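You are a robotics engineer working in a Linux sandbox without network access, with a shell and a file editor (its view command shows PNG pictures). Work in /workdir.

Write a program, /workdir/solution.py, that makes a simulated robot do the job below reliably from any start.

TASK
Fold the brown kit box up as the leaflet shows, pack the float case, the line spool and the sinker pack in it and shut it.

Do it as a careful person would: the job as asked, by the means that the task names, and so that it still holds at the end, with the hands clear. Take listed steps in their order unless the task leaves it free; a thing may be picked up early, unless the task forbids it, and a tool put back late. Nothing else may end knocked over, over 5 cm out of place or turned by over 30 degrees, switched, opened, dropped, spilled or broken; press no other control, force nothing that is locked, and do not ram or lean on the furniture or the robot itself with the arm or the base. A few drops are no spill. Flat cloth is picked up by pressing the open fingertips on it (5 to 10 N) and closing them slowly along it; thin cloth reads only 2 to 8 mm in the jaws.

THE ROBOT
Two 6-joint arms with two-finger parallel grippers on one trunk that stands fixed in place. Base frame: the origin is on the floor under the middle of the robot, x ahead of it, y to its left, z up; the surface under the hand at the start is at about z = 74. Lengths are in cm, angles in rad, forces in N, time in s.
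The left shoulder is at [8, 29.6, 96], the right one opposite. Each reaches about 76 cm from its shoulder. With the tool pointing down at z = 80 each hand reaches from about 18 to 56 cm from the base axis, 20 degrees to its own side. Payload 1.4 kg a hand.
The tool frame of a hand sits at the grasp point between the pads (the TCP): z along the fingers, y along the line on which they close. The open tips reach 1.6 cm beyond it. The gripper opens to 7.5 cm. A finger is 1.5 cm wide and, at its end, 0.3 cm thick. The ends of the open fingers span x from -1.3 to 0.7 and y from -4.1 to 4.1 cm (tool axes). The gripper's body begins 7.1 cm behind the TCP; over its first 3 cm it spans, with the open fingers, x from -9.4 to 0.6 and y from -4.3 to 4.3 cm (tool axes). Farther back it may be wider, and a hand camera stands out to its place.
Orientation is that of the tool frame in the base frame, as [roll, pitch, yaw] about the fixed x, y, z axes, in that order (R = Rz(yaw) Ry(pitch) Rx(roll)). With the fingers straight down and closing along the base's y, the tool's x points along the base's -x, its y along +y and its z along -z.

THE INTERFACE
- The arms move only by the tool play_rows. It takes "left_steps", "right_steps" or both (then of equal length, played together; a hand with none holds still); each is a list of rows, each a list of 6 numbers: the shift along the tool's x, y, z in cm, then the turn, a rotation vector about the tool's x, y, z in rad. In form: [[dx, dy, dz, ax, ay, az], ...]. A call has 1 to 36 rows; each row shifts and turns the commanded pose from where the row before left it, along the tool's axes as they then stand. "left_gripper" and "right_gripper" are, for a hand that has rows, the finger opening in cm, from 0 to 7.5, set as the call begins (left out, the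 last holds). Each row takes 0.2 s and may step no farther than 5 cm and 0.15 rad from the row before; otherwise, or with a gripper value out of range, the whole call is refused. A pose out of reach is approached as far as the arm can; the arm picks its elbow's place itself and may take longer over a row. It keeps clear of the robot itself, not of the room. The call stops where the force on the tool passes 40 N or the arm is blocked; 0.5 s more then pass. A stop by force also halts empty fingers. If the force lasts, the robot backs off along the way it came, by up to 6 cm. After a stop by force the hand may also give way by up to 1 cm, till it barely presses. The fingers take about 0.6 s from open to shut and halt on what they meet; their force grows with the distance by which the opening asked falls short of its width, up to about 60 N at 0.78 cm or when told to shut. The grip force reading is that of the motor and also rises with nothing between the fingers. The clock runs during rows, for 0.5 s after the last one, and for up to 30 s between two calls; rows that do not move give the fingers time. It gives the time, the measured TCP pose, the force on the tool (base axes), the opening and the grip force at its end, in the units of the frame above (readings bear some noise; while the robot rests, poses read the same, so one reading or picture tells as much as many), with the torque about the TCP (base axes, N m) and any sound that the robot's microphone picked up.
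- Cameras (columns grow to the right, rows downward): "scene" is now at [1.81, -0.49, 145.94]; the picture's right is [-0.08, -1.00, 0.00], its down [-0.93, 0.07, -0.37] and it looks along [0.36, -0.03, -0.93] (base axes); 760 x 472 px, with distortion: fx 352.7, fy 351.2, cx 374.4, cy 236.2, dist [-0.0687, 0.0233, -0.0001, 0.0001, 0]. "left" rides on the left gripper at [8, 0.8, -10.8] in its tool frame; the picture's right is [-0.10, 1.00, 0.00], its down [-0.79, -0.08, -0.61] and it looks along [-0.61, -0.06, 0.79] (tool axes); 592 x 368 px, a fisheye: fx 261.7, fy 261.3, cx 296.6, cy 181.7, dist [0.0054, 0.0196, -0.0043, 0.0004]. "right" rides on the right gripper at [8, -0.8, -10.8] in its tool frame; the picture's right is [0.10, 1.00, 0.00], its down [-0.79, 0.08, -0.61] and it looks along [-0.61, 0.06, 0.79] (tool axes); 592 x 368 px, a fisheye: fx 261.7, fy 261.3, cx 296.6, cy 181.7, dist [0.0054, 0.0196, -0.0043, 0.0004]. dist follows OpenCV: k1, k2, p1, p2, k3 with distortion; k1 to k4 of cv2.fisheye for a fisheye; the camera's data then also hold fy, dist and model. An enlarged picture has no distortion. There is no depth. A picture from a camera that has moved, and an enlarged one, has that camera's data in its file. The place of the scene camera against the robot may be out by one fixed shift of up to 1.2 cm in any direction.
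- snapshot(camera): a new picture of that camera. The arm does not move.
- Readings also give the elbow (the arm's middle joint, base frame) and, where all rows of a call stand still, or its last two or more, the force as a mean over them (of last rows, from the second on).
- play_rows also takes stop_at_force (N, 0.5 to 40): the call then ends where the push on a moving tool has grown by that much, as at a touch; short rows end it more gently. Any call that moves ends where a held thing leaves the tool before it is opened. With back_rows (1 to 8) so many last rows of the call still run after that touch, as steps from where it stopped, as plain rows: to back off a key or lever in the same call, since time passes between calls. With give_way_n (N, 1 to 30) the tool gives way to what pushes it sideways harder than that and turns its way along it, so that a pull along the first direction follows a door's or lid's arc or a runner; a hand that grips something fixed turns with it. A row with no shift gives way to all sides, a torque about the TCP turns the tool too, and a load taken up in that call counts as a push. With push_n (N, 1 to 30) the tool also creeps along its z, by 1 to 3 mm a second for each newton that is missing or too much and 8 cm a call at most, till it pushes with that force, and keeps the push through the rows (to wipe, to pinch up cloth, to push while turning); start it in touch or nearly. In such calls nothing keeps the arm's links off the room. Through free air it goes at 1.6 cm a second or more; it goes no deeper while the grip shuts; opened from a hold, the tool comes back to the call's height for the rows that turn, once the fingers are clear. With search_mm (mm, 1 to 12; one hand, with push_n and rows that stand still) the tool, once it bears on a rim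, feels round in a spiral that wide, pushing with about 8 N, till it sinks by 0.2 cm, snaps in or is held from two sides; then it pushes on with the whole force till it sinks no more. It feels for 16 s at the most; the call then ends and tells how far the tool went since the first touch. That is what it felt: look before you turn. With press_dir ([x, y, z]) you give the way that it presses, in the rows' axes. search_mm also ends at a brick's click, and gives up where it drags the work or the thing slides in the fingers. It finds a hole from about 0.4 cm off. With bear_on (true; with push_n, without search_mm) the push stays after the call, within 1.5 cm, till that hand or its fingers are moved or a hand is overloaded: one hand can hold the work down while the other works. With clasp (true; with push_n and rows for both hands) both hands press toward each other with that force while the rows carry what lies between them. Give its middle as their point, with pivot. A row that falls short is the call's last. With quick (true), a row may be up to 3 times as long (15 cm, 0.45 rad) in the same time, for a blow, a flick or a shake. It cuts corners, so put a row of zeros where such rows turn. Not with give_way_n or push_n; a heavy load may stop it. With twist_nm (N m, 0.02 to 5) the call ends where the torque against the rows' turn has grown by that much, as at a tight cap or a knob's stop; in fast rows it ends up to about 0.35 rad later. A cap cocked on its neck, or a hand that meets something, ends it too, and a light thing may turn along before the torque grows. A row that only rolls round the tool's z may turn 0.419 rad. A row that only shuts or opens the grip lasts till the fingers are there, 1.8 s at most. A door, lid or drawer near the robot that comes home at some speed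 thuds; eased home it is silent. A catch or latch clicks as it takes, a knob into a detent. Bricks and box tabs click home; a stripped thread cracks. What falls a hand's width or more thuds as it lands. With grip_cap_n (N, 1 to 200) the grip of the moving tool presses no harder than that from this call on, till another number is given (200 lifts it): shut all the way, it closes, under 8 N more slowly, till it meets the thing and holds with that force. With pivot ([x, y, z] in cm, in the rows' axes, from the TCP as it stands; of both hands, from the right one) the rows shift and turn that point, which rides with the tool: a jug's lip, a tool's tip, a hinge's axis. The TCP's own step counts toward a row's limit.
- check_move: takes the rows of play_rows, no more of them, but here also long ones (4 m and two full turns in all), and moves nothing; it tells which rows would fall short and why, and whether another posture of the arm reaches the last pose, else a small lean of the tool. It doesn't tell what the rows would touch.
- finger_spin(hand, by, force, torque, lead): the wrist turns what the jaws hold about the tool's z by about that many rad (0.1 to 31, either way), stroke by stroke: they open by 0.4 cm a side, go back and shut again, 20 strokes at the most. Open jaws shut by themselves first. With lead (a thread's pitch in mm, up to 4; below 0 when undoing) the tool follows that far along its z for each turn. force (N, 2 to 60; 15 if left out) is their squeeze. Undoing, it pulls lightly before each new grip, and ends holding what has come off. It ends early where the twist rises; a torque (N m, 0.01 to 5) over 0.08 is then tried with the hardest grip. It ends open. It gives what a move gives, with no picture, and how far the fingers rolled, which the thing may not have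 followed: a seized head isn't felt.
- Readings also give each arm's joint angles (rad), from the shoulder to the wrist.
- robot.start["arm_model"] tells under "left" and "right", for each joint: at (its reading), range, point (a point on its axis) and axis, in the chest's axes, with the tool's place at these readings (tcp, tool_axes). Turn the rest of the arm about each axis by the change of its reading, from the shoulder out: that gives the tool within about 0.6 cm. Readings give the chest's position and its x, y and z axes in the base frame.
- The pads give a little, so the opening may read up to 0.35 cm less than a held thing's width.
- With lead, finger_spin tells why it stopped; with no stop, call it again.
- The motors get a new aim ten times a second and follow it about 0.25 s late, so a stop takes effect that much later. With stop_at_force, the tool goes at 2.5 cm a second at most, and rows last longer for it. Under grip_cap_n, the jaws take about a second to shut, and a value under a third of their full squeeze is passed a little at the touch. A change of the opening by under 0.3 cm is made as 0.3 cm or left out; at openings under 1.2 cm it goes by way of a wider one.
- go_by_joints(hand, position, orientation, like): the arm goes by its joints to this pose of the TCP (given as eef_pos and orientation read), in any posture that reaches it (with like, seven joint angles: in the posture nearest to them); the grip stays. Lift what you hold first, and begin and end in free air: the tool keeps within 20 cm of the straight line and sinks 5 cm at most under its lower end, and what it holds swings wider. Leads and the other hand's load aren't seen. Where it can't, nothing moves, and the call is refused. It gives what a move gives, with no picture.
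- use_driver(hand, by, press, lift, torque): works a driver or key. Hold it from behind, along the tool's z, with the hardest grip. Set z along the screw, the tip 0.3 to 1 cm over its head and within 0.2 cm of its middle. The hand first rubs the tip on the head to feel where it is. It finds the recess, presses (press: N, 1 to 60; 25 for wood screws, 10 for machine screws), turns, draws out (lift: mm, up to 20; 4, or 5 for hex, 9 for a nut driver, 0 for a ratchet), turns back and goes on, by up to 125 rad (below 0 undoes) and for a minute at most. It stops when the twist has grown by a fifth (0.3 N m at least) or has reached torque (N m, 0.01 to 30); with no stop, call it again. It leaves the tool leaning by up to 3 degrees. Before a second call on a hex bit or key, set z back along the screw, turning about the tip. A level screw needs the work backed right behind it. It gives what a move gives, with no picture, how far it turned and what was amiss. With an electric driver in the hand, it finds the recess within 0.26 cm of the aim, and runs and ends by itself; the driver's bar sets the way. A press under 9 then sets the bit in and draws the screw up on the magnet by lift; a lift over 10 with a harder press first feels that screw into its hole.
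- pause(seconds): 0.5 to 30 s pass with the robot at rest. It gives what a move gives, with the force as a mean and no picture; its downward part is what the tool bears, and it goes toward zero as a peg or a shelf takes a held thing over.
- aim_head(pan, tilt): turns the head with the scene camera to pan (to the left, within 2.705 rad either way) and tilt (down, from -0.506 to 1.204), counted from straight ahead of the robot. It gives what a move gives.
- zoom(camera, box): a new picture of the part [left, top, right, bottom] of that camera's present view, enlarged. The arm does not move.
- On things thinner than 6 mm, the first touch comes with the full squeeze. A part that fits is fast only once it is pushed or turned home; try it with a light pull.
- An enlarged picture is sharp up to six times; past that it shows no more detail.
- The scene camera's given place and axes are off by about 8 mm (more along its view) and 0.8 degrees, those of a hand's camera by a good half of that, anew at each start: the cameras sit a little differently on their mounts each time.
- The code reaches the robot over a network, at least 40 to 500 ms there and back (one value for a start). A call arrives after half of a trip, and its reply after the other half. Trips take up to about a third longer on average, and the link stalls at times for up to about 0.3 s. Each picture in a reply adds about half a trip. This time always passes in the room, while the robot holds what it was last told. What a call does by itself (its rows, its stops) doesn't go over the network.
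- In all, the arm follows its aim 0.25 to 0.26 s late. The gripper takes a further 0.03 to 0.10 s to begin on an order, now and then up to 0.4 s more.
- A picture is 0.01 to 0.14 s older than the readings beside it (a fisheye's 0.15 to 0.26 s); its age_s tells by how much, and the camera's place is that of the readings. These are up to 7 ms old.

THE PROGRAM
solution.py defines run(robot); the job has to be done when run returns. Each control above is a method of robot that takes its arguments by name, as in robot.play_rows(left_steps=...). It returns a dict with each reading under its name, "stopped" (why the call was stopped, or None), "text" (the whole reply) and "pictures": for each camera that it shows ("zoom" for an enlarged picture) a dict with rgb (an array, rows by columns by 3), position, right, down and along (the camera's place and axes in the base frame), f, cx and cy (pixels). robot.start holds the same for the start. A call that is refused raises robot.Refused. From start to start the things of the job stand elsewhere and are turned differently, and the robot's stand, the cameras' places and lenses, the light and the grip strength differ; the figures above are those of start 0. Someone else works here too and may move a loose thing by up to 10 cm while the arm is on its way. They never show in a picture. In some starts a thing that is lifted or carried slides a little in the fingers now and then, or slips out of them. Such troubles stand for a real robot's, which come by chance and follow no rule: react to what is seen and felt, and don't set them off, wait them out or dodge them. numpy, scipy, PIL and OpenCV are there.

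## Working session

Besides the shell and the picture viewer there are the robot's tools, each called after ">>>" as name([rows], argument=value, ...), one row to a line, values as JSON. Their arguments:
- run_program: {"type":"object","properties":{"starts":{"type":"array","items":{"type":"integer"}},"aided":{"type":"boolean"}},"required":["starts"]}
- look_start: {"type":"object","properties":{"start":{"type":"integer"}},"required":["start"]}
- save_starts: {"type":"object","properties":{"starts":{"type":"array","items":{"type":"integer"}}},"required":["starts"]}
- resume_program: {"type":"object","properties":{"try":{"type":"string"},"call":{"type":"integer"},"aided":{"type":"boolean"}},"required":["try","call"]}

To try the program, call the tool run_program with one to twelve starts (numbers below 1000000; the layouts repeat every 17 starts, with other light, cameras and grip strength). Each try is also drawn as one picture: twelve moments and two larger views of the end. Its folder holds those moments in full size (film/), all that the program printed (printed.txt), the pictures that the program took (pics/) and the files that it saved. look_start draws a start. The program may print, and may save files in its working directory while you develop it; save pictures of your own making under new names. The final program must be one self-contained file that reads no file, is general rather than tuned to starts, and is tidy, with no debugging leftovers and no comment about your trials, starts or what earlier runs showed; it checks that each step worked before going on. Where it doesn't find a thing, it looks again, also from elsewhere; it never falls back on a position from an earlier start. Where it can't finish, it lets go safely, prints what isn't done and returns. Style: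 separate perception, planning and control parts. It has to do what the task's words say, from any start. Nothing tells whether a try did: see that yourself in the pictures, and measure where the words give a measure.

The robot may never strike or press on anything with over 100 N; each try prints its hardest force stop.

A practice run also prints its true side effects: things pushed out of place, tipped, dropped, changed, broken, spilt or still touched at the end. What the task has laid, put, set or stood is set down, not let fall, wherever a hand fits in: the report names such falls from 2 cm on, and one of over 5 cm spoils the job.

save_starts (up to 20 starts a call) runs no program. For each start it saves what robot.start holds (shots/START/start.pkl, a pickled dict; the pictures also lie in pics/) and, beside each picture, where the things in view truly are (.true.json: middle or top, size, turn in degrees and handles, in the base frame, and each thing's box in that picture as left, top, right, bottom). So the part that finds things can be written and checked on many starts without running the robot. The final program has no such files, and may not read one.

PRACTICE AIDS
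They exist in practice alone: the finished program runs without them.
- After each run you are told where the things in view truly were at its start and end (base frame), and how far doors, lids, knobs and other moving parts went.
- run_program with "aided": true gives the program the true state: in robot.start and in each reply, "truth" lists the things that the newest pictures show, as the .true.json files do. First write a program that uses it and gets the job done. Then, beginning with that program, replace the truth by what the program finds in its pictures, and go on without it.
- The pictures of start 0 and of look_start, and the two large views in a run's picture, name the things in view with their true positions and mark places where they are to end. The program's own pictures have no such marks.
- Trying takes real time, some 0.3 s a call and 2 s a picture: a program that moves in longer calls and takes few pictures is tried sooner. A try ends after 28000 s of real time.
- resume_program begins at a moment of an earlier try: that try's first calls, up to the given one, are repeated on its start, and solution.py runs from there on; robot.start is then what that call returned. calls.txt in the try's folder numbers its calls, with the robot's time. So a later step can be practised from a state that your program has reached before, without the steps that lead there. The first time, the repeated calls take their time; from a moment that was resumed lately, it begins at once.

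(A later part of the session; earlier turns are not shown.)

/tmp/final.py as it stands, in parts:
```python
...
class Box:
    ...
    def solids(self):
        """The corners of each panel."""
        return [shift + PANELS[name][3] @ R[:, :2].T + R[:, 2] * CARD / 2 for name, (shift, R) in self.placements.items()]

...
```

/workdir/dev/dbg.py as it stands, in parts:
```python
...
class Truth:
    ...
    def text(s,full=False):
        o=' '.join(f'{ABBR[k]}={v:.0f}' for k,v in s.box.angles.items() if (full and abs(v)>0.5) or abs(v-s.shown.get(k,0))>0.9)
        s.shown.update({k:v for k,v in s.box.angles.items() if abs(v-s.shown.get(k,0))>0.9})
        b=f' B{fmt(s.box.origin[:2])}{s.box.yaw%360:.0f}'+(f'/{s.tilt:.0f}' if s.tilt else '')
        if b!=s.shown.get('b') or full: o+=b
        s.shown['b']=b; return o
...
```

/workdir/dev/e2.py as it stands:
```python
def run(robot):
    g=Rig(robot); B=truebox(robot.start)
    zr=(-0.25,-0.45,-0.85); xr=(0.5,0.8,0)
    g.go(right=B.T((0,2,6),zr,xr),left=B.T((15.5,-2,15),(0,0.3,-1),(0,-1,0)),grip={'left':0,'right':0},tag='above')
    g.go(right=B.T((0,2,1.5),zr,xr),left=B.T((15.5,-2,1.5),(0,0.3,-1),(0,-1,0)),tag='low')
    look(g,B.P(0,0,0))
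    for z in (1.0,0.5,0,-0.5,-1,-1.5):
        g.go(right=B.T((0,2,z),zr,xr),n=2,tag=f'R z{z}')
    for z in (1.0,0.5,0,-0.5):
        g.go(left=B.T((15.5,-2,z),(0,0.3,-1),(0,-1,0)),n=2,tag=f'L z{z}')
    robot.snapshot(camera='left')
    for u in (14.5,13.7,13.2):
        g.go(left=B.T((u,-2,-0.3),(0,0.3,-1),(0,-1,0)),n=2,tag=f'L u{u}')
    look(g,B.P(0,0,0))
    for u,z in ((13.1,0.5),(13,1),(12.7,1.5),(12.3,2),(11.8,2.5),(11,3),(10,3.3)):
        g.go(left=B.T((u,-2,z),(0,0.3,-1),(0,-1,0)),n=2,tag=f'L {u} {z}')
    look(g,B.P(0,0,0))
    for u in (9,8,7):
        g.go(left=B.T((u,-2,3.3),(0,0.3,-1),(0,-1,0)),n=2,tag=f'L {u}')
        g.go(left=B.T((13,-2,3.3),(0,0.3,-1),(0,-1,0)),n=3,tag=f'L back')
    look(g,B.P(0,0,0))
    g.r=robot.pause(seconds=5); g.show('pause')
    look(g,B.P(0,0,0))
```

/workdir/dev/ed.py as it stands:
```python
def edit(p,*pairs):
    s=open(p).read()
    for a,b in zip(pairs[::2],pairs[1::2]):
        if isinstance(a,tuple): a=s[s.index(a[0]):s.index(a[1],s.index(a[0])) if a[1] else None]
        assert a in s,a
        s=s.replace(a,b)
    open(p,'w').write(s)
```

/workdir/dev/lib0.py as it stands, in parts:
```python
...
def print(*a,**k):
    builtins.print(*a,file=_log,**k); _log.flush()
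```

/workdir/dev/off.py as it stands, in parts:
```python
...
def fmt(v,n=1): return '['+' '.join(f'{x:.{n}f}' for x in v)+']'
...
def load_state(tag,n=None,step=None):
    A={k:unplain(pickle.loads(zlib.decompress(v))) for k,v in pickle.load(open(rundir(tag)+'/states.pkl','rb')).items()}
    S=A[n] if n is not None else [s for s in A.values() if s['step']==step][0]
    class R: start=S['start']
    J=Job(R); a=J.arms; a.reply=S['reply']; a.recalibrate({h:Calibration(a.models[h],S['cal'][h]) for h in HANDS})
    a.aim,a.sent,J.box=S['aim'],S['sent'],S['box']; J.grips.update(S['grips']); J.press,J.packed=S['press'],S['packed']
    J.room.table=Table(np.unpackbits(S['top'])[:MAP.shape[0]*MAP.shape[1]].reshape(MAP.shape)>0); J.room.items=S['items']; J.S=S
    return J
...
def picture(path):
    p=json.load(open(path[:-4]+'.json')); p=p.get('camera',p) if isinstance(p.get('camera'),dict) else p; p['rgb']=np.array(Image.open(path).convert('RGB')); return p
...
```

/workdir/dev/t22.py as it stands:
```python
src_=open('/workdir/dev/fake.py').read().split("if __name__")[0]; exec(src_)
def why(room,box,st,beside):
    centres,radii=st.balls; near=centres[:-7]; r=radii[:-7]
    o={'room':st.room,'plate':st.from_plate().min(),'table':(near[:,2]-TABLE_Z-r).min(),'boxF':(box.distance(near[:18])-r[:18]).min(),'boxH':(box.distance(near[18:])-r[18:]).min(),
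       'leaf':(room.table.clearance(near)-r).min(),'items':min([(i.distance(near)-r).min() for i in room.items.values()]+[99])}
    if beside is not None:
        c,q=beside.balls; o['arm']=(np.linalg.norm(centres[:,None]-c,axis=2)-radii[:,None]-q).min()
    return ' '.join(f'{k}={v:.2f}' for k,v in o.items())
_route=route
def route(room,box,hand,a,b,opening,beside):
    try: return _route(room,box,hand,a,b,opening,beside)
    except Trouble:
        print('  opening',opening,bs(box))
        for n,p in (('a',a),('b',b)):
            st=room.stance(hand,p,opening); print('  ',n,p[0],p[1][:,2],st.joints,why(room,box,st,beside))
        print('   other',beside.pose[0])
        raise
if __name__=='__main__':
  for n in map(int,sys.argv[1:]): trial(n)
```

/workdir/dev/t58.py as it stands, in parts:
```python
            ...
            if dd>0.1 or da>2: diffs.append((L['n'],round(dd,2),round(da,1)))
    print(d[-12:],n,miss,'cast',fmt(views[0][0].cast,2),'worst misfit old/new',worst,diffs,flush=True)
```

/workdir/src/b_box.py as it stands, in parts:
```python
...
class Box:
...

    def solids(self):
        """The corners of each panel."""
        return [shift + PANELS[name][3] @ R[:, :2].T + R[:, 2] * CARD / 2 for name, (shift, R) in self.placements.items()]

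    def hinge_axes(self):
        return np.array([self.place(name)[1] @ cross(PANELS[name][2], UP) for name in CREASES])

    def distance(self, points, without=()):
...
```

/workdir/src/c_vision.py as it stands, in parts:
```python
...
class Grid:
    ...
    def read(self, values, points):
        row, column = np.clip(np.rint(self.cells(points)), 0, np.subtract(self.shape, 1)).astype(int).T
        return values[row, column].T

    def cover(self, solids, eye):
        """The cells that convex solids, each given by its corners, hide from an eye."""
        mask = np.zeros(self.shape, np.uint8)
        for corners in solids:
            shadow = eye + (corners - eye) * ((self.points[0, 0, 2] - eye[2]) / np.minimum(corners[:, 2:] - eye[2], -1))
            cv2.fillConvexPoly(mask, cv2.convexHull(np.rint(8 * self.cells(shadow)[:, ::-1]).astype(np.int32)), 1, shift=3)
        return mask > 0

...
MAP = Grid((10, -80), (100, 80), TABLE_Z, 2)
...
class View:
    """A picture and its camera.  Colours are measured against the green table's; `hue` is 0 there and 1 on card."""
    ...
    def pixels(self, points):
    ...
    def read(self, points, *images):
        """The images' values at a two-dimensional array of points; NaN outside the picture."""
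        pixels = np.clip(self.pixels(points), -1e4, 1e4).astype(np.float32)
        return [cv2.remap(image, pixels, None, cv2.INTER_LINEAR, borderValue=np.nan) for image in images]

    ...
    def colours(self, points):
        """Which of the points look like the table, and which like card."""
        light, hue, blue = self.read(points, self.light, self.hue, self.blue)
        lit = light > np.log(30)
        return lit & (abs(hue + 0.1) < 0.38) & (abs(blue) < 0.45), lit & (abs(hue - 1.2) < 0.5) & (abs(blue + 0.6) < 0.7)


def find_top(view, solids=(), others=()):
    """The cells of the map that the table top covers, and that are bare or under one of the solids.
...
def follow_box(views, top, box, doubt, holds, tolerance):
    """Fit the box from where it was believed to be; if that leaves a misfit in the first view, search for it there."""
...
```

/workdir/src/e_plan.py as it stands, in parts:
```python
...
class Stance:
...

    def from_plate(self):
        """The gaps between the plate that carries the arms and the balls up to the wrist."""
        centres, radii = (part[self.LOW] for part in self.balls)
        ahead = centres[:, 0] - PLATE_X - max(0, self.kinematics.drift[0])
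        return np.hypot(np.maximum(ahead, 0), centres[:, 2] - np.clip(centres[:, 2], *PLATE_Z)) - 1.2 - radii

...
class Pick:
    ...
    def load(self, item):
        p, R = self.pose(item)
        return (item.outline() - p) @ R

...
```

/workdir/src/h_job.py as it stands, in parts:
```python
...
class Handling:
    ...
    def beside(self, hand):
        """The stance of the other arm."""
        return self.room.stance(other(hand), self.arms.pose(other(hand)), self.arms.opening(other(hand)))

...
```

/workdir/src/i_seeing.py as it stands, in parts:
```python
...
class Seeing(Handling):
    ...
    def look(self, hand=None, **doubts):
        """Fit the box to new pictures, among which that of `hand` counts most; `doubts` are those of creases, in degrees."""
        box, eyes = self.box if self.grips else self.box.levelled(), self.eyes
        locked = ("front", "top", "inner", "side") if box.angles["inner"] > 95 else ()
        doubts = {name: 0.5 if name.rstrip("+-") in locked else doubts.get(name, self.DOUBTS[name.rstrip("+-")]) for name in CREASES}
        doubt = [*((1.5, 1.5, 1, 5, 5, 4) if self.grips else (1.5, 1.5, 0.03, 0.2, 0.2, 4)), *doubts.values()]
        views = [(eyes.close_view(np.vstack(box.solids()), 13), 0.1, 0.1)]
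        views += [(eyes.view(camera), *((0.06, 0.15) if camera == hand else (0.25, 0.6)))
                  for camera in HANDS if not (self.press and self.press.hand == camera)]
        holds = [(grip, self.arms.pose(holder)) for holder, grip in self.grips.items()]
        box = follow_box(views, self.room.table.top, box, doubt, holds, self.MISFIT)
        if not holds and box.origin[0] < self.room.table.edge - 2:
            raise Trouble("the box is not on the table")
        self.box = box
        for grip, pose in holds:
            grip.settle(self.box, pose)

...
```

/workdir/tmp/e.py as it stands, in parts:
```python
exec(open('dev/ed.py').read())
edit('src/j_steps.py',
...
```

```bash
cd /workdir && python3 - <<'E'
exec(open('/workdir/dev/off.py').read())
L=pickle.load(open('runs/083_start102/looks.pkl','rb'))
np.set_printoptions(precision=5)
for v in L[0]['views']: print(v[0][1])
for f in sorted(glob.glob('runs/083_start102/pics/0[56]*.json'))[:14]:
    if 'true' not in f: print(f[-16:],open(f).read()[:330])
E
```

```text
{'position': array([  3.35,   0.01, 147.16]), 'right': array([ 0.0008, -1.    ,  0.    ]), 'down': array([-0.8563, -0.0007, -0.5164]), 'along': array([ 0.5164,  0.0004, -0.8563]), 'f': 563.1, 'cx': 424.4, 'cy': 105.1, 'age_s': 0.08, 'n': 44, 'name': 'zoom'}
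{'position': array([ 15.95,  42.68, 110.99]), 'right': array([ 0.0942,  0.9955, -0.0021]), 'down': array([ 0.7895, -0.0734,  0.6092]), 'along': array([ 0.6064, -0.0591, -0.793 ]), 'f': 261.7, 'cx': 296.6, 'cy': 181.7, 'fy': 261.3, 'dist': array([ 0.0054,  0.0196, -0.0043,  0.0004]), 'model': 'fisheye', 'age_s': 0.186, 'n': 45, 'name': 'left'}
{'position': array([ 34.1 , -27.48,  88.88]), 'right': array([-0.525 ,  0.8489, -0.0615]), 'down': array([0.5663, 0.4024, 0.7194]), 'along': array([ 0.6355,  0.3428, -0.6919]), 'f': 261.7, 'cx': 296.6, 'cy': 181.7, 'fy': 261.3, 'dist': array([ 0.0054,  0.0196, -0.0043,  0.0004]), 'model': 'fisheye', 'age_s': 0.204, 'n': 46, 'name': 'right'}
cs/051_zoom.json {"position": [3.35, 0.0, 147.16], "right": [0.0007, -1.0, 0.0], "down": [-0.8563, -0.0006, -0.5164], "along": [0.5164, 0.0004, -0.8563], "f": 676.4, "cx": 423.5, "cy": 98.7, "age_s": 0.097}
s/052_scene.json {"position": [3.35, 0.0, 147.16], "right": [0.0007, -1.0, 0.0], "down": [-0.8563, -0.0006, -0.5164], "along": [0.5164, 0.0004, -0.8563], "f": 309.5, "cx": 374.4, "cy": 236.2, "fy": 308.2, "dist": [-0.0687, 0.0233, -0.0001, 0.0001, 0], "model": "radial", "age_s": 0.068}
s/053_scene.json {"position": [3.35, 0.0, 147.16], "right": [0.0007, -1.0, 0.0], "down": [-0.8563, -0.0006, -0.5164], "along": [0.5164, 0.0004, -0.8563], "f": 309.5, "cx": 374.4, "cy": 236.2, "fy": 308.2, "dist": [-0.0687, 0.0233, -0.0001, 0.0001, 0], "model": "radial", "age_s": 0.089}
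cs/056_zoom.json {"position": [3.35, 0.01, 147.16], "right": [0.0008, -1.0, 0.0], "down": [-0.8563, -0.0007, -0.5164], "along": [0.5164, 0.0004, -0.8563], "f": 563.1, "cx": 424.4, "cy": 105.1, "age_s": 0.08}
cs/057_left.json {"position": [15.95, 42.68, 110.99], "right": [0.0942, 0.9955, -0.0021], "down": [0.7895, -0.0734, 0.6092], "along": [0.6064, -0.0591, -0.793], "f": 261.7, "cx": 296.6, "cy": 181.7, "fy": 261.3, "dist": [0.0054, 0.0196, -0.0043, 0.0004], "model": "fisheye", "age_s": 0.186}
s/058_right.json {"position": [34.1, -27.48, 88.88], "right": [-0.525, 0.8489, -0.0615], "down": [0.5663, 0.4024, 0.7194], "along": [0.6355, 0.3428, -0.6919], "f": 261.7, "cx": 296.6, "cy": 181.7, "fy": 261.3, "dist": [0.0054, 0.0196, -0.0043, 0.0004], "model": "fisheye", "age_s": 0.204}
cs/062_zoom.json {"position": [3.35, 0.0, 147.16], "right": [0.0007, -1.0, 0.0], "down": [-0.8563, -0.0006, -0.5164], "along": [0.5164, 0.0004, -0.8563], "f": 567.2, "cx": 459.7, "cy": 89.4, "age_s": 0.07}
cs/063_left.json {"position": [15.95, 42.68, 110.99], "right": [0.0942, 0.9955, -0.0021], "down": [0.7896, -0.0735, 0.6092], "along": [0.6064, -0.059, -0.793], "f": 261.7, "cx": 296.6, "cy": 181.7, "fy": 261.3, "dist": [0.0054, 0.0196, -0.0043, 0.0004], "model": "fisheye", "age_s": 0.177}
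s/064_right.json {"position": [29.25, -22.09, 89.01], "right": [-0.4377, 0.8943, -0.0926], "down": [0.5805, 0.3597, 0.7305], "along": [0.6866, 0.2659, -0.6766], "f": 261.7, "cx": 296.6, "cy": 181.7, "fy": 261.3, "dist": [0.0054, 0.0196, -0.0043, 0.0004], "model": "fisheye", "age_s": 0.225}
cs/067_zoom.json {"position": [3.35, 0.0, 147.16], "right": [0.0007, -1.0, 0.0], "down": [-0.8563, -0.0006, -0.5164], "along": [0.5164, 0.0004, -0.8563], "f": 567.8, "cx": 456.9, "cy": 93.1, "age_s": 0.087}
cs/068_left.json {"position": [23.84, 9.02, 89.42], "right": [-0.6422, 0.7655, -0.0399], "down": [0.5672, 0.5096, 0.647], "along": [0.5156, 0.3928, -0.7614], "f": 261.7, "cx": 296.6, "cy": 181.7, "fy": 261.3, "dist": [0.0054, 0.0196, -0.0043, 0.0004], "model": "fisheye", "age_s": 0.193}
s/069_right.json {"position": [29.27, -22.09, 89.03], "right": [-0.4375, 0.8944, -0.0925], "down": [0.5801, 0.3594, 0.7309], "along": [0.687, 0.2661, -0.6762], "f": 261.7, "cx": 296.6, "cy": 181.7, "fy": 261.3, "dist": [0.0054, 0.0196, -0.0043, 0.0004], "model": "fisheye", "age_s": 0.231}
```

```bash
cd /workdir && for d in runs/*; do n=$(ls $d/pics 2>/dev/null | wc -l); [ $n -gt 50 ] && echo -n "${d#runs/}:$n "; done; echo; sed -i "s/^    print(d\[-12:\]/    if n: print(d[-12:]/" dev/t58.py; (OMP_NUM_THREADS=1 python3 dev/t58.py '081*' '083_start10*' > tmp/r1.txt 2>&1 & OMP_NUM_THREADS=1 python3 dev/t58.py '077*' '083_start11*' > tmp/r2.txt 2>&1; wait); cat tmp/r1.txt tmp/r2.txt | cut -c1-200
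```

```text
083_start102:292 083_start105:280 083_start108:280 083_start112:282 083_start113:280 083_start114:288 083_start115:290 083_start116:316 083_start117:280 083_start118:314 084_start200:302 084_start201:206 084_start202:294 084_start203:300 084_start204:292 084_start205:286 084_start206:306 084_start207:294 084_start208:282 084_start209:288 
083_start102 38 0 cast [-0.16 -0.08] worst misfit old/new [np.float64(7.75), np.float64(7.75)] []
083_start105 36 0 cast [-0.16 -0.10] worst misfit old/new [np.float64(11.0), np.float64(11.0)] []
083_start108 36 0 cast [-0.13 -0.15] worst misfit old/new [np.float64(8.25), np.float64(8.25)] []
083_start112 36 0 cast [-0.17 -0.11] worst misfit old/new [np.float64(31.5), np.float64(31.5)] []
083_start113 36 0 cast [-0.13 -0.15] worst misfit old/new [np.float64(3.0), np.float64(3.0)] []
083_start114 37 0 cast [-0.23 -0.02] worst misfit old/new [0, 0] []
083_start115 37 0 cast [-0.20 -0.06] worst misfit old/new [np.float64(3.0), np.float64(3.0)] []
083_start116 42 0 cast [-0.16 -0.08] worst misfit old/new [np.float64(5.25), np.float64(5.25)] []
083_start117 36 0 cast [-0.19 -0.08] worst misfit old/new [np.float64(3.0), np.float64(3.0)] []
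083_start118 41 0 cast [-0.15 -0.08] worst misfit old/new [np.float64(8.0), np.float64(8.0)] []
```

```bash
cd /workdir && grep "look" runs/083_start112/log.txt | awk '{m=substr($3,4)+0; if (m>8) print}' | cut -c1-160; cat > dev/t59.py <<'E'
exec(open('/workdir/dev/off.py').read())
# card-coloured area on the table apart from the largest patch
for d in sorted(glob.glob('runs/084*')+glob.glob('runs/083*')):
    sc=sorted(glob.glob(d+'/pics/*_scene.png'))
    v=View(picture(sc[1])); 
    top=MAP.cover([MAP.points[find_top(v)]],v.eye)
    res=[]
    for f in sorted(glob.glob(d+'/pics/*_zoom.png'))[5:]:
        w=View(picture(f),v.cast); table,card=w.colours(MAP.points)
        m=cv2.morphologyEx((card&find_top(v,[]) if 0 else card&top).astype(np.uint8),cv2.MORPH_OPEN,np.ones((3,3)))
        # bright card-coloured cells only
        light,=w.read(MAP.points,w.light)
        res.append(((m>0)&(light>np.log(235))).sum()/4)
    print(d[-8:],fmt(v.cast,2),'bright card max',max(res),np.argmax(res)+5)
E
python3 dev/t59.py
```

```text
 look #140 mis11 err [-0.0 -0.1 -0.0][-0 0 0] s++5 | prior [0.0 -0.1 -0.0][-0 0 0] 
 look #247 mis32 err [-0.0 -0.1 0.0][0 0 0]  | prior [0.1 -0.2 -0.0][-0 0 0] 
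start102 [-0.16 -0.08] bright card max 0.0 5
start105 [-0.15 -0.10] bright card max 0.0 5
start108 [-0.12 -0.15] bright card max 0.0 5
start112 [-0.17 -0.12] bright card max 0.0 5
start113 [-0.13 -0.16] bright card max 0.0 5
start114 [-0.24 -0.03] bright card max 0.0 5
start115 [-0.20 -0.07] bright card max 0.0 5
start116 [-0.16 -0.09] bright card max 0.0 5
start117 [-0.18 -0.08] bright card max 0.0 5
start118 [-0.15 -0.08] bright card max 0.0 5
start200 [-0.14 -0.14] bright card max 0.0 5
start201 [-0.19 -0.02] bright card max 6.75 6
start202 [-0.12 -0.17] bright card max 0.0 5
start203 [-0.19 -0.08] bright card max 0.0 5
start204 [-0.20 -0.10] bright card max 0.0 5
start205 [-0.19 -0.11] bright card max 0.0 5
start206 [-0.17 -0.09] bright card max 0.0 5
start207 [-0.12 -0.12] bright card max 2.25 37
start208 [-0.17 -0.11] bright card max 0.0 5
start209 [-0.18 -0.06] bright card max 2.25 18
```

```bash
cd /workdir && cat > dev/t60.py <<'E'
exec(open('/workdir/dev/off.py').read())
def key(p): return (round(p['position'][0],2),round(p['position'][1],2),round(p['position'][2],2),round(p['cx'],1),round(p['age_s'],3))
d='runs/083_start112'
pics={key(json.load(open(f))):f[:-5]+'.png' for f in glob.glob(d+'/pics/*.json') if 'true' not in f}
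L=[l for l in pickle.load(open(d+'/looks.pkl','rb')) if l['n']==247][0]
def show(f,cast=None):
    p=picture(f); v=View(p,cast)
    lit=v.light>np.log(30); table=lit&(abs(v.hue+0.1)<0.38)&(abs(v.blue)<0.45); card=lit&(abs(v.hue-1.2)<0.5)&(abs(v.blue+0.6)<0.7)
    im=p['rgb'].copy(); im[table]=(0,160,0); im[card]=(255,120,0)
    return np.hstack([cv2.resize(p['rgb'],(560,350)),cv2.resize(im,(560,350))])
Image.fromarray(np.vstack([show(pics[key(L['views'][0][0][1])]),show('runs/084_start201/pics/168_zoom.png')])).save('tmp/m.png')
E
python3 dev/t60.py
```

```text
(no output)
```

View /workdir/tmp/m.png

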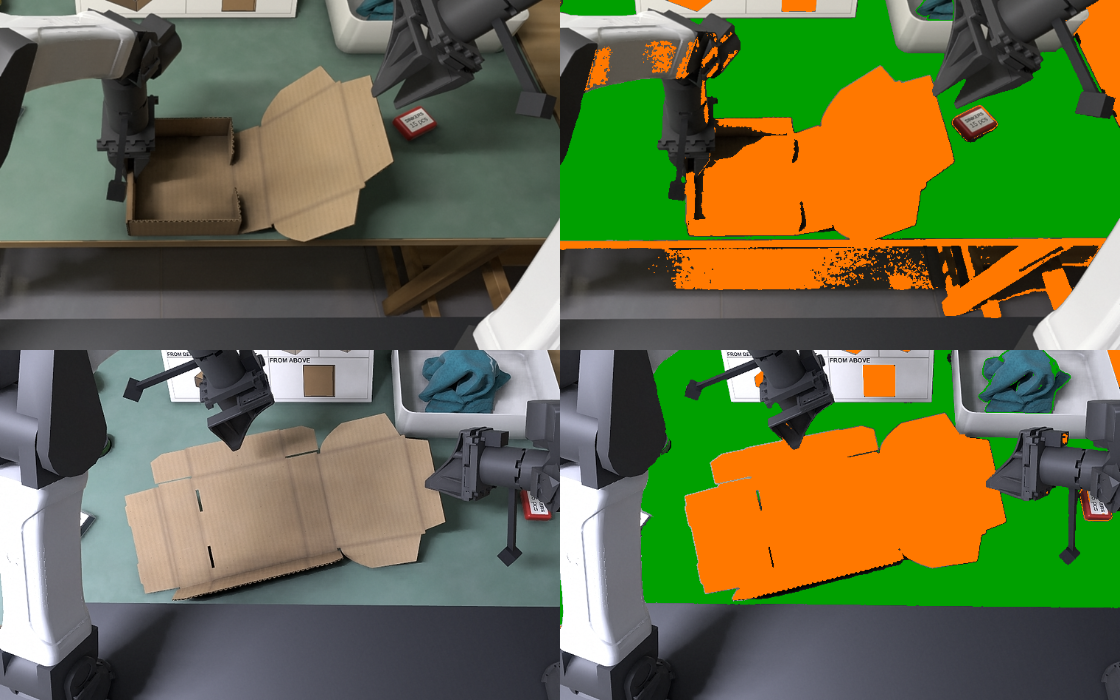

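```bash
cd /workdir && python3 - <<'E'
exec(open('dev/ed.py').read())
edit('src/e_plan.py',
'''    def from_plate(self):
''','''    def solids(self):
        """The corners of a cube round each ball."""
        cube = np.array(list(itertools.product((-1, 1), repeat=3)))
        return [centre + radius * cube for centre, radius in zip(*self.balls)]

    def from_plate(self):
''')
edit('src/i_seeing.py',
'''        box = follow_box(views, self.room.table.top, box, doubt, holds, self.MISFIT)
''','''        behind_arms = MAP.cover(self.beside("left").solids() + self.beside("right").solids(), views[0][0].eye)
        box = follow_box(views, self.room.table.top & ~behind_arms, box, doubt, holds, self.MISFIT)
''')
E
cat > dev/t61.py <<'E'
exec(open('/workdir/dev/off.py').read())
def key(p): return (round(p['position'][0],2),round(p['position'][1],2),round(p['position'][2],2),round(p['cx'],1),round(p['age_s'],3))
d='runs/083_start112'
pics={key(json.load(open(f))):f[:-5]+'.png' for f in glob.glob(d+'/pics/*.json') if 'true' not in f}
LL=pickle.load(open(d+'/looks.pkl','rb')); ST=pickle.load(open(d+'/states.pkl','rb')); out=[]
for n in ST:
    L=[l for l in LL if l['n']==n]
    if not L: continue
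    J=load_state('083_start112',n=n); v=L[0]['views'][0][0]; p=picture(pics[key(v[1])]); w=View(p); w.eye,w.axes=v[2],v[3]
    t=time.time(); m=MAP.cover(J.beside('left').solids()+J.beside('right').solids(),w.eye); dt=time.time()-t
    im=p['rgb'].copy()
    edge=m&~(cv2.erode(m.astype(np.uint8),np.ones((3,3)))>0)
    for x,y in w.pixels(MAP.points[edge]): cv2.circle(im,(int(x),int(y)),1,(255,0,255),-1)
    out.append(cv2.resize(im,(500,312)))
print(len(out),dt)
out=out[:6]
Image.fromarray(np.vstack([np.hstack(out[:3]),np.hstack(out[3:6])])).save('tmp/m.png')
E
python3 dev/t61.py
```

```text
9 0.0030808448791503906
```

View /workdir/tmp/m.png

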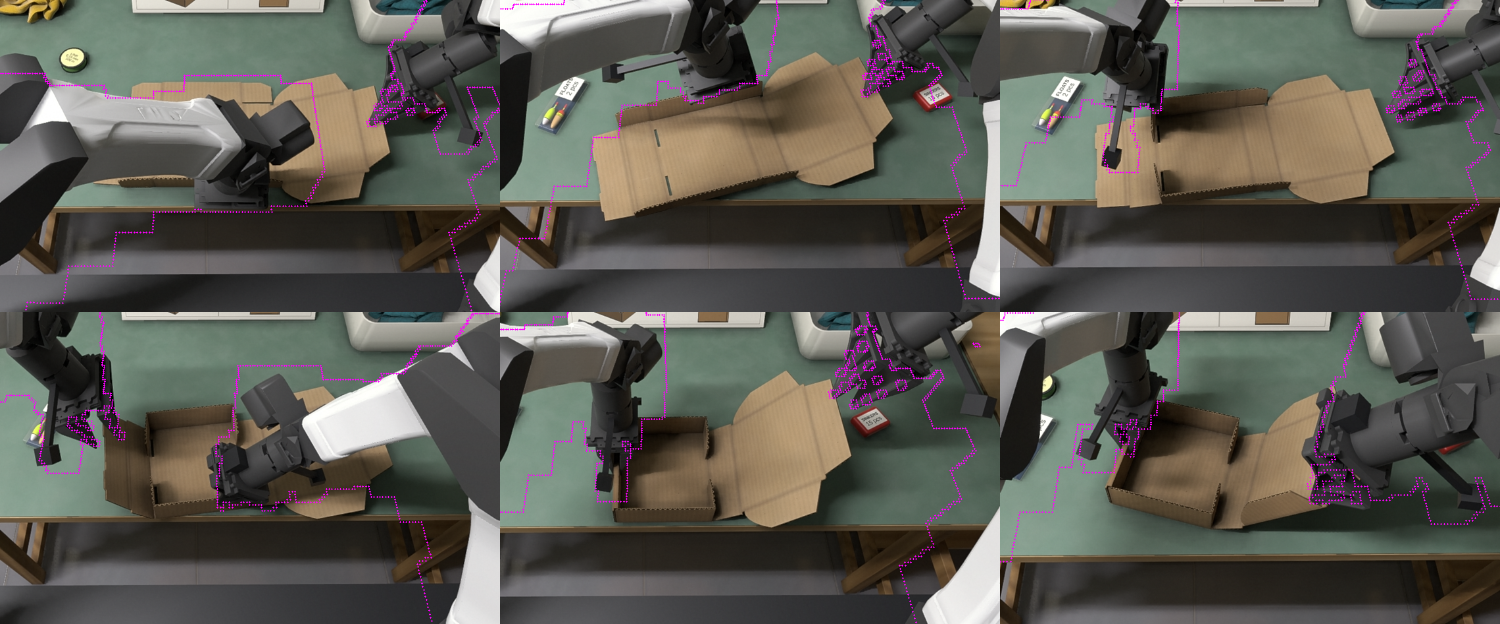

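```bash
cd /workdir && for s in 200 202 206 207; do echo "== $s"; tail -105 runs/084_start$s/calls.txt | awk '{printf "%s:%.0f%s ", $1,$2,$4}' | sed 's/play_rows/p/g; s/snapshot/s/g; s/zoom/Z/g'; echo; ls runs/084_start$s/pics | grep png | tail -42 | sed 's/.png//' | tr '\n' ' '; echo; done; grep -h -B4 "does not hold" runs/083*/log.txt runs/081*/log.txt | cut -c1-150 | head -70
```

```text
== 200
318:657s 319:658s 320:658s 321:659Z 322:663p 323:666p 324:666s 325:669p 326:671p 327:673p 328:677p 329:677Z 330:677s 331:678s 332:680p 333:682p 334:684p 335:684s 336:684s 337:691p 338:691s 339:693p 340:695p 341:696p 342:705p 343:707p 344:708Z 345:708s 346:708s 347:711p 348:712p 349:714p 350:714s 351:715s 352:719p 353:721p 354:722s 355:724p 356:728p 357:728p 358:730p 359:733p 360:733Z 361:734s 362:734s 363:734s 364:735Z 365:736s 366:738p 367:739s 368:741p 369:743p 370:745p 371:753p 372:753Z 373:754s 374:754s 375:757p 376:758p 377:760p 378:760s 379:767p 380:768Z 381:768s 382:768s 383:772p 384:772Z 385:772s 386:773s 387:774p 388:776p 389:780p 390:781p 391:783p 392:784p 393:785p 394:790p 395:791p 396:791Z 397:792s 398:792s 399:794p 400:796p 401:799p 402:800p 403:802p 404:803p 405:803Z 406:804s 407:804s 408:806p 409:808p 410:809p 411:818pause 412:820p 413:823pause 414:824Z 415:824s 416:824s 417:826p 418:827p 419:828p 420:830p 421:832p 422:836p 
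362_right 363_scene 364_zoom 367_left 372_zoom 373_left 374_right 378_left 379_scene 381_left 387_zoom 388_left 389_right 393_left 394_scene 397_right 403_zoom 404_left 405_right 406_scene 407_zoom 408_scene 410_right 415_zoom 416_left 417_right 421_right 423_zoom 424_left 425_right 427_zoom 428_left 429_right 440_zoom 441_left 442_right 449_zoom 450_left 451_right 459_zoom 460_left 461_right 
== 202
308:586s 309:587s 310:587Z 311:591p 312:596p 313:596s 314:598p 315:600p 316:602p 317:608p 318:608Z 319:608s 320:608s 321:611p 322:612p 323:614p 324:614s 325:614s 326:614Z 327:620p 328:620s 329:622p 330:624p 331:626p 332:634p 333:635p 334:635Z 335:636s 336:636s 337:638p 338:640p 339:641p 340:641s 341:642s 342:647p 343:652p 344:652s 345:654p 346:659p 347:659p 348:661p 349:666p 350:666Z 351:666s 352:666s 353:667s 354:667Z 355:667s 356:673p 357:673s 358:676p 359:678p 360:679p 361:683p 362:683Z 363:683s 364:683s 365:686p 366:687p 367:689p 368:689s 369:692p 370:692Z 371:692s 372:693s 373:698p 374:698Z 375:699s 376:699s 377:700p 378:702p 379:706p 380:707p 381:708p 382:709p 383:710p 384:714p 385:716p 386:716Z 387:716s 388:716s 389:718p 390:720p 391:722p 392:724p 393:725p 394:726p 395:727Z 396:727s 397:727s 398:729p 399:730p 400:732p 401:740pause 402:742p 403:745pause 404:746Z 405:746s 406:746s 407:747p 408:748p 409:749p 410:750p 411:753p 412:756p 
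349_scene 350_zoom 353_left 358_zoom 359_left 360_right 364_left 365_scene 366_zoom 368_left 374_zoom 375_left 376_right 380_left 381_scene 384_right 390_zoom 391_left 392_right 393_scene 394_zoom 395_scene 397_right 402_zoom 403_left 404_right 408_right 410_zoom 411_left 412_right 414_zoom 415_left 416_right 427_zoom 428_left 429_right 436_zoom 437_left 438_right 446_zoom 447_left 448_right 
== 206
318:615s 319:616Z 320:616Z 321:621p 322:624p 323:624s 324:627p 325:629p 326:630p 327:635p 328:635Z 329:635s 330:636s 331:638p 332:640p 333:641p 334:641s 335:642s 336:642Z 337:648p 338:648s 339:651p 340:655p 341:656p 342:657p 343:662p 344:663Z 345:663s 346:663s 347:664s 348:664Z 349:664s 350:668p 351:668s 352:670p 353:672p 354:674p 355:681p 356:681Z 357:681s 358:682s 359:684p 360:686p 361:687p 362:688s 363:688s 364:694p 365:700p 366:700s 367:702p 368:704p 369:706p 370:712p 371:712Z 372:713s 373:713s 374:716p 375:717p 376:719p 377:719s 378:728p 379:729p 380:729Z 381:729s 382:730s 383:733p 384:733Z 385:734s 386:734s 387:736p 388:737p 389:741p 390:742p 391:743p 392:744p 393:746p 394:750p 395:751p 396:752Z 397:752s 398:752s 399:754p 400:756p 401:758p 402:760p 403:761p 404:763p 405:763Z 406:763s 407:763s 408:765p 409:767p 410:768p 411:777pause 412:779p 413:782pause 414:783Z 415:783s 416:783s 417:784p 418:786p 419:786p 420:788p 421:791p 422:794p 
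361_zoom 362_zoom 365_left 370_zoom 371_left 372_right 376_left 377_scene 378_zoom 380_left 386_zoom 387_left 388_right 389_scene 390_zoom 391_scene 393_left 398_zoom 399_left 400_right 404_left 405_scene 408_right 413_zoom 414_left 415_right 419_right 423_zoom 424_left 425_right 427_zoom 428_left 429_right 439_zoom 440_left 441_right 448_zoom 449_left 450_right 458_zoom 459_left 460_right 
== 207
306:572s 307:572s 308:572Z 309:576p 310:578p 311:578s 312:581p 313:583p 314:584p 315:588p 316:588Z 317:588s 318:588s 319:590p 320:592p 321:593p 322:593s 323:593s 324:593Z 325:597p 326:597s 327:599p 328:603p 329:604p 330:605p 331:608p 332:608Z 333:608s 334:608s 335:609s 336:609Z 337:609s 338:615p 339:615s 340:617p 341:619p 342:621p 343:624p 344:624Z 345:624s 346:624s 347:626p 348:628p 349:629p 350:629s 351:629s 352:633p 353:636p 354:636s 355:638p 356:641p 357:642p 358:649p 359:649Z 360:649s 361:649s 362:652p 363:653p 364:654p 365:654s 366:663p 367:665p 368:665Z 369:665s 370:665s 371:668p 372:668Z 373:668s 374:668s 375:670p 376:671p 377:675p 378:676p 379:677p 380:678p 381:680p 382:684p 383:685p 384:685Z 385:685s 386:685s 387:687p 388:689p 389:691p 390:692p 391:694p 392:695p 393:695Z 394:695s 395:696s 396:697p 397:698p 398:700p 399:709pause 400:710p 401:714pause 402:714Z 403:714s 404:714s 405:715p 406:716p 407:716p 408:718p 409:721p 410:724p 
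344_scene 345_zoom 348_left 353_zoom 354_left 355_right 359_left 360_scene 361_zoom 363_left 369_zoom 370_left 371_right 372_scene 373_zoom 374_scene 376_left 381_zoom 382_left 383_right 387_left 388_scene 391_right 396_zoom 397_left 398_right 402_right 406_zoom 407_left 408_right 410_zoom 411_left 412_right 422_zoom 423_left 424_right 431_zoom 432_left 433_right 441_zoom 442_left 443_right 
!! 48 stopped in row 9 (right hand): the held thing left the tool; the commanded pose is now the measured one [1 0 -0] [2 0 -1]
  #49 114s l2[6.5 -30.9 24.3] F[1 -1 -0] w7.5/0 
  #50 116s r7[23.2 46.7 4.3] F[-1 -0 1] w0.0/0 
 look #53 mis0 err [-0.3 -0.0 0.0][-0 -0 -0]  | prior [-0.1 -0.0 0.0][0 0 -0] 
trouble: the right hand does not hold the sinker pack
--
 look #235 mis0 err [-0.1 -0.1 0.0][1 -1 -0] fl+68 | prior [0.1 -0.1 0.0][-0 0 0] fl+90
  #236 427s r8[0.1 28.1 5.9] F[-0 -1 -0] w7.5/0 
  #237 428s r4[0.1 26.8 5.4] F[-1 -0 -0] w0.0/42 
  #238 429s r1[0.1 26.8 5.5] F[-0 0 0] w0.0/42 
trouble: the right hand does not hold the flap
--
 look #478 mis0 err [25.6 -29.1 -0.0][-0 -0 -157] B-21 L-13 | prior [25.2 -28.6 0.0][-0 -0 -157] B
  #479 858s l5[22.7 -22.0 2.4] F[1 1 0] w4.0/0 
  #480 859s l4[22.7 -21.9 2.3] F[0 1 -0] w0.0/43 
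  #481 860s l1[22.7 -21.9 2.3] F[1 1 -1] w0.0/43 
trouble: the left hand does not hold the front
--
  #324 582s l12[-19.6 -28.8 8.1] F[2 0 -0] w7.5/0 
  item #325 line s 0.73 True [58.3 31.8] 0 true [58.1 31.3 74.8] -105.0
  #326 585s l7[-19.1 -28.6 0.6] F[0 1 0] w7.5/0 
  #327 589s l1[-19.1 -28.6 0.4] F[1 -0 -2] w0.0/7 
trouble: the left hand does not hold the line spool
--
  #327 599s l14[-23.6 -35.8 8.3] F[-3 -0 0] w7.5/0 
  item #328 line s 0.77 True [62.3 38.3] 0 true [61.7 38.5 74.8] -75.0
  #329 601s l7[-23.9 -34.9 1.7] F[0 0 -4] w7.5/0 
  #330 605s l1[-23.2 -34.7 0.3] F[-0 -1 -0] w0.0/12 
trouble: the left hand does not hold the line spool
--
!! 600 stopped in row 7 (left hand): the held thing left the tool; the commanded pose is now the measured one [2 -1 -0] [-0 -0 -0]
  #601 1131s r2[12.5 41.5 24.3] F[-1 0 1] w4.0/0 
  #602 1133s l9[3.3 -2.8 7.7] F[0 -0 -1] w0.0/31 
 look #605 mis0 err [-0.3 -0.0 0.0][0 0 -0] fl-10 | prior [-0.2 -0.1 0.0][0 0 -0] fl-7
trouble: the left hand does not hold the line spool
```

```bash
cd /workdir && python3 - <<'E'
from PIL import Image, ImageDraw
sets={200:['394_scene','397_right','406_scene','410_right'],202:['381_scene','384_right','393_scene','397_right'],206:['377_scene','380_left','389_scene','393_left'],207:['360_scene','363_left','372_scene','376_left']}
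W,H=400,250
M=Image.new('RGB',(4*W,4*H))
for r,(s,fs) in enumerate(sets.items()):
    for c,f in enumerate(fs):
        im=Image.open(f'runs/084_start{s}/pics/{f}.png').convert('RGB')
        if 'scene' in f: im=im.crop((130,120,630,400))
        im=im.resize((W,H)); ImageDraw.Draw(im).text((3,3),f'{s} {f}',fill='yellow'); M.paste(im,(c*W,r*H))
M.save('tmp/m.png')
E
```

```text
(no output)
```

View /workdir/tmp/m.png

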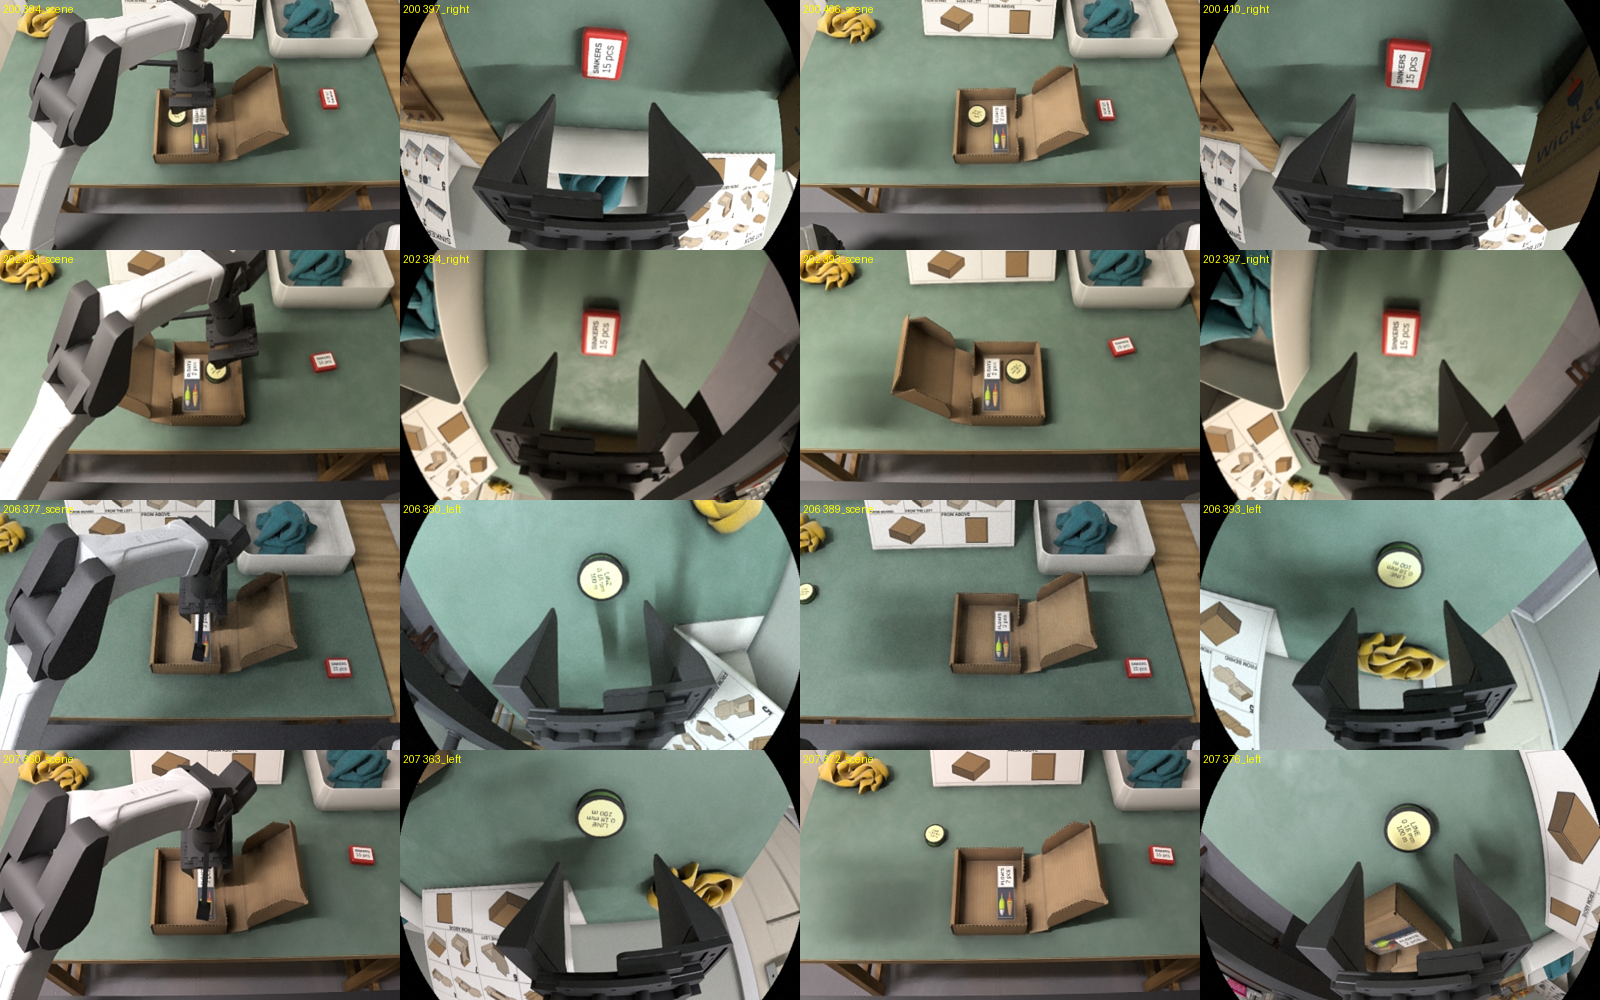

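```bash
cd /workdir && cat src/[a-z]_*.py > solution.py && python3 -m py_compile solution.py && cp -r src old/src_085 && OMP_NUM_THREADS=1 timeout 500 python3 dev/t22.py 14 2>&1 | tail -3 | cut -c1-200
```

```text
14 ok cpu 35 robot 622  cleared last(36,3,180)e16 si tray(38,-2,172)1.2
```

>>> run_program(starts=[201], aided=false)

```text
start 201: the program ran to its end; ended at 757 s after 432 calls; force stops 0; side effects: none; picture: runs/085_start201/film.png
truly, at the start (base frame, cm): brown kit box middle [37.2, 13.1, 74.1], turned 149.0 degrees; float case middle [28.5, 46.6, 74.9], turned -23.0 degrees; brown kit box inside top [37.2, 13.0, 74.3], turned 149.0 degrees; line spool middle [48.3, 46.6, 74.8], turned -92.0 degrees; sinker pack middle [35.5, -22.8, 74.9], turned -106.0 degrees; brown kit box lid middle [26.5, -4.8, 74.1], turned to 0.0 degrees (shut 90.0, open 0.0); brown kit box back wall middle [31.7, 3.9, 74.1], turned to -0.0 degrees (shut 90.0, open 0.0); brown kit box right lid wing middle [17.6, 0.1, 74.1], turned to 0.0 degrees (shut 90.0, open 0.0); brown kit box left lid wing middle [35.1, -10.3, 74.1], turned to 0.0 degrees (shut 90.0, open 0.0); brown kit box right back ear middle [22.2, 9.7, 74.1], turned to 0.0 degrees (shut 90.0, open 0.0); brown kit box lid flap middle [21.5, -13.2, 74.1], turned to 0.0 degrees (shut 90.0, open 0.0); brown kit box left back ear middle [41.4, -1.8, 74.1], turned to 0.0 degrees (shut 90.0, open 0.0); brown kit box right front ear middle [33.1, 28.1, 74.1], turned to -0.0 degrees (shut 90.0, open 0.0); brown kit box right side middle [27.6, 18.9, 74.1], turned to 0.0 degrees (shut 90.0, open 0.0); brown kit box left side middle [46.9, 7.4, 74.1], turned to -0.0 degrees (shut 90.0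, open 0.0); brown kit box front wall middle [42.7, 22.3, 74.1], turned to -0.0 degrees (shut 90.0, open 0.0)
truly, at the end (base frame, cm): brown kit box middle [36.5, 1.0, 74.1], turned -179.0 degrees; yellow core pin middle [36.0, -60.9, 75.5], turned -90.0 degrees; blue core pin middle [36.0, -65.3, 75.5], turned -90.0 degrees; red core pin middle [36.0, -69.7, 75.4], turned -90.0 degrees; pin board middle [40.7, -65.3, 75.0], turned -90.0 degrees; brown kit box wall top middle [36.3, 8.9, 79.3], turned to 79.2 degrees (shut 90.0, open 0.0); brown kit box front wall middle [36.3, 9.2, 76.7], turned to 89.6 degrees (shut 90.0, open 0.0); brown kit box right back ear middle [30.9, -6.9, 76.6], turned to 90.9 degrees (shut 90.0, open 0.0); brown kit box inner wall middle [36.4, 8.5, 76.9], turned to 99.9 degrees (shut 90.0, open 0.0); brown kit box lid flap middle [36.4, 8.0, 76.7], turned to 86.0 degrees (shut 90.0, open 0.0); brown kit box back wall middle [36.7, -7.3, 76.7], turned to 87.7 degrees (shut 90.0, open 0.0)
truly, parts that move: brown kit box lid turns from 90 (shut) to 0 (open) degrees: 0 at the start, 0 to 93.8 on the way, 93.8 at the end; brown kit box back wall turns from 90 (shut) to 0 (open) degrees: -0 at the start, -2.4 to 90.6 on the way, 87.7 at the end; brown kit box right lid wing turns from 90 (shut) to 0 (open) degrees: 0 at the start, 0 to 156.2 on the way, 92.5 at the end; brown kit box left lid wing turns from 90 (shut) to 0 (open) degrees: 0 at the start, 0 to 157 on the way, 93 at the end; brown kit box right back ear turns from 90 (shut) to 0 (open) degrees: 0 at the start, -7.7 to 155.6 on the way, 90.9 at the end; brown kit box lid flap turns from 90 (shut) to 0 (open) degrees: 0 at the start, -20.7 to 123.7 on the way, 86 at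 the end; brown kit box left back ear turns from 90 (shut) to 0 (open) degrees: 0 at the start, -13.2 to 155.5 on the way, 90.4 at the end; brown kit box right front ear turns from 90 (shut) to 0 (open) degrees: -0 at the start, -7.4 to 143.1 on the way, 89.6 at the end
```

```bash
cd /workdir && cat src/[a-z]_*.py | cmp - solution.py && cmp solution.py runs/085_start201/solution.py && echo same && ls runs | tail -2
```

```text
same
084_start209
085_start201
```

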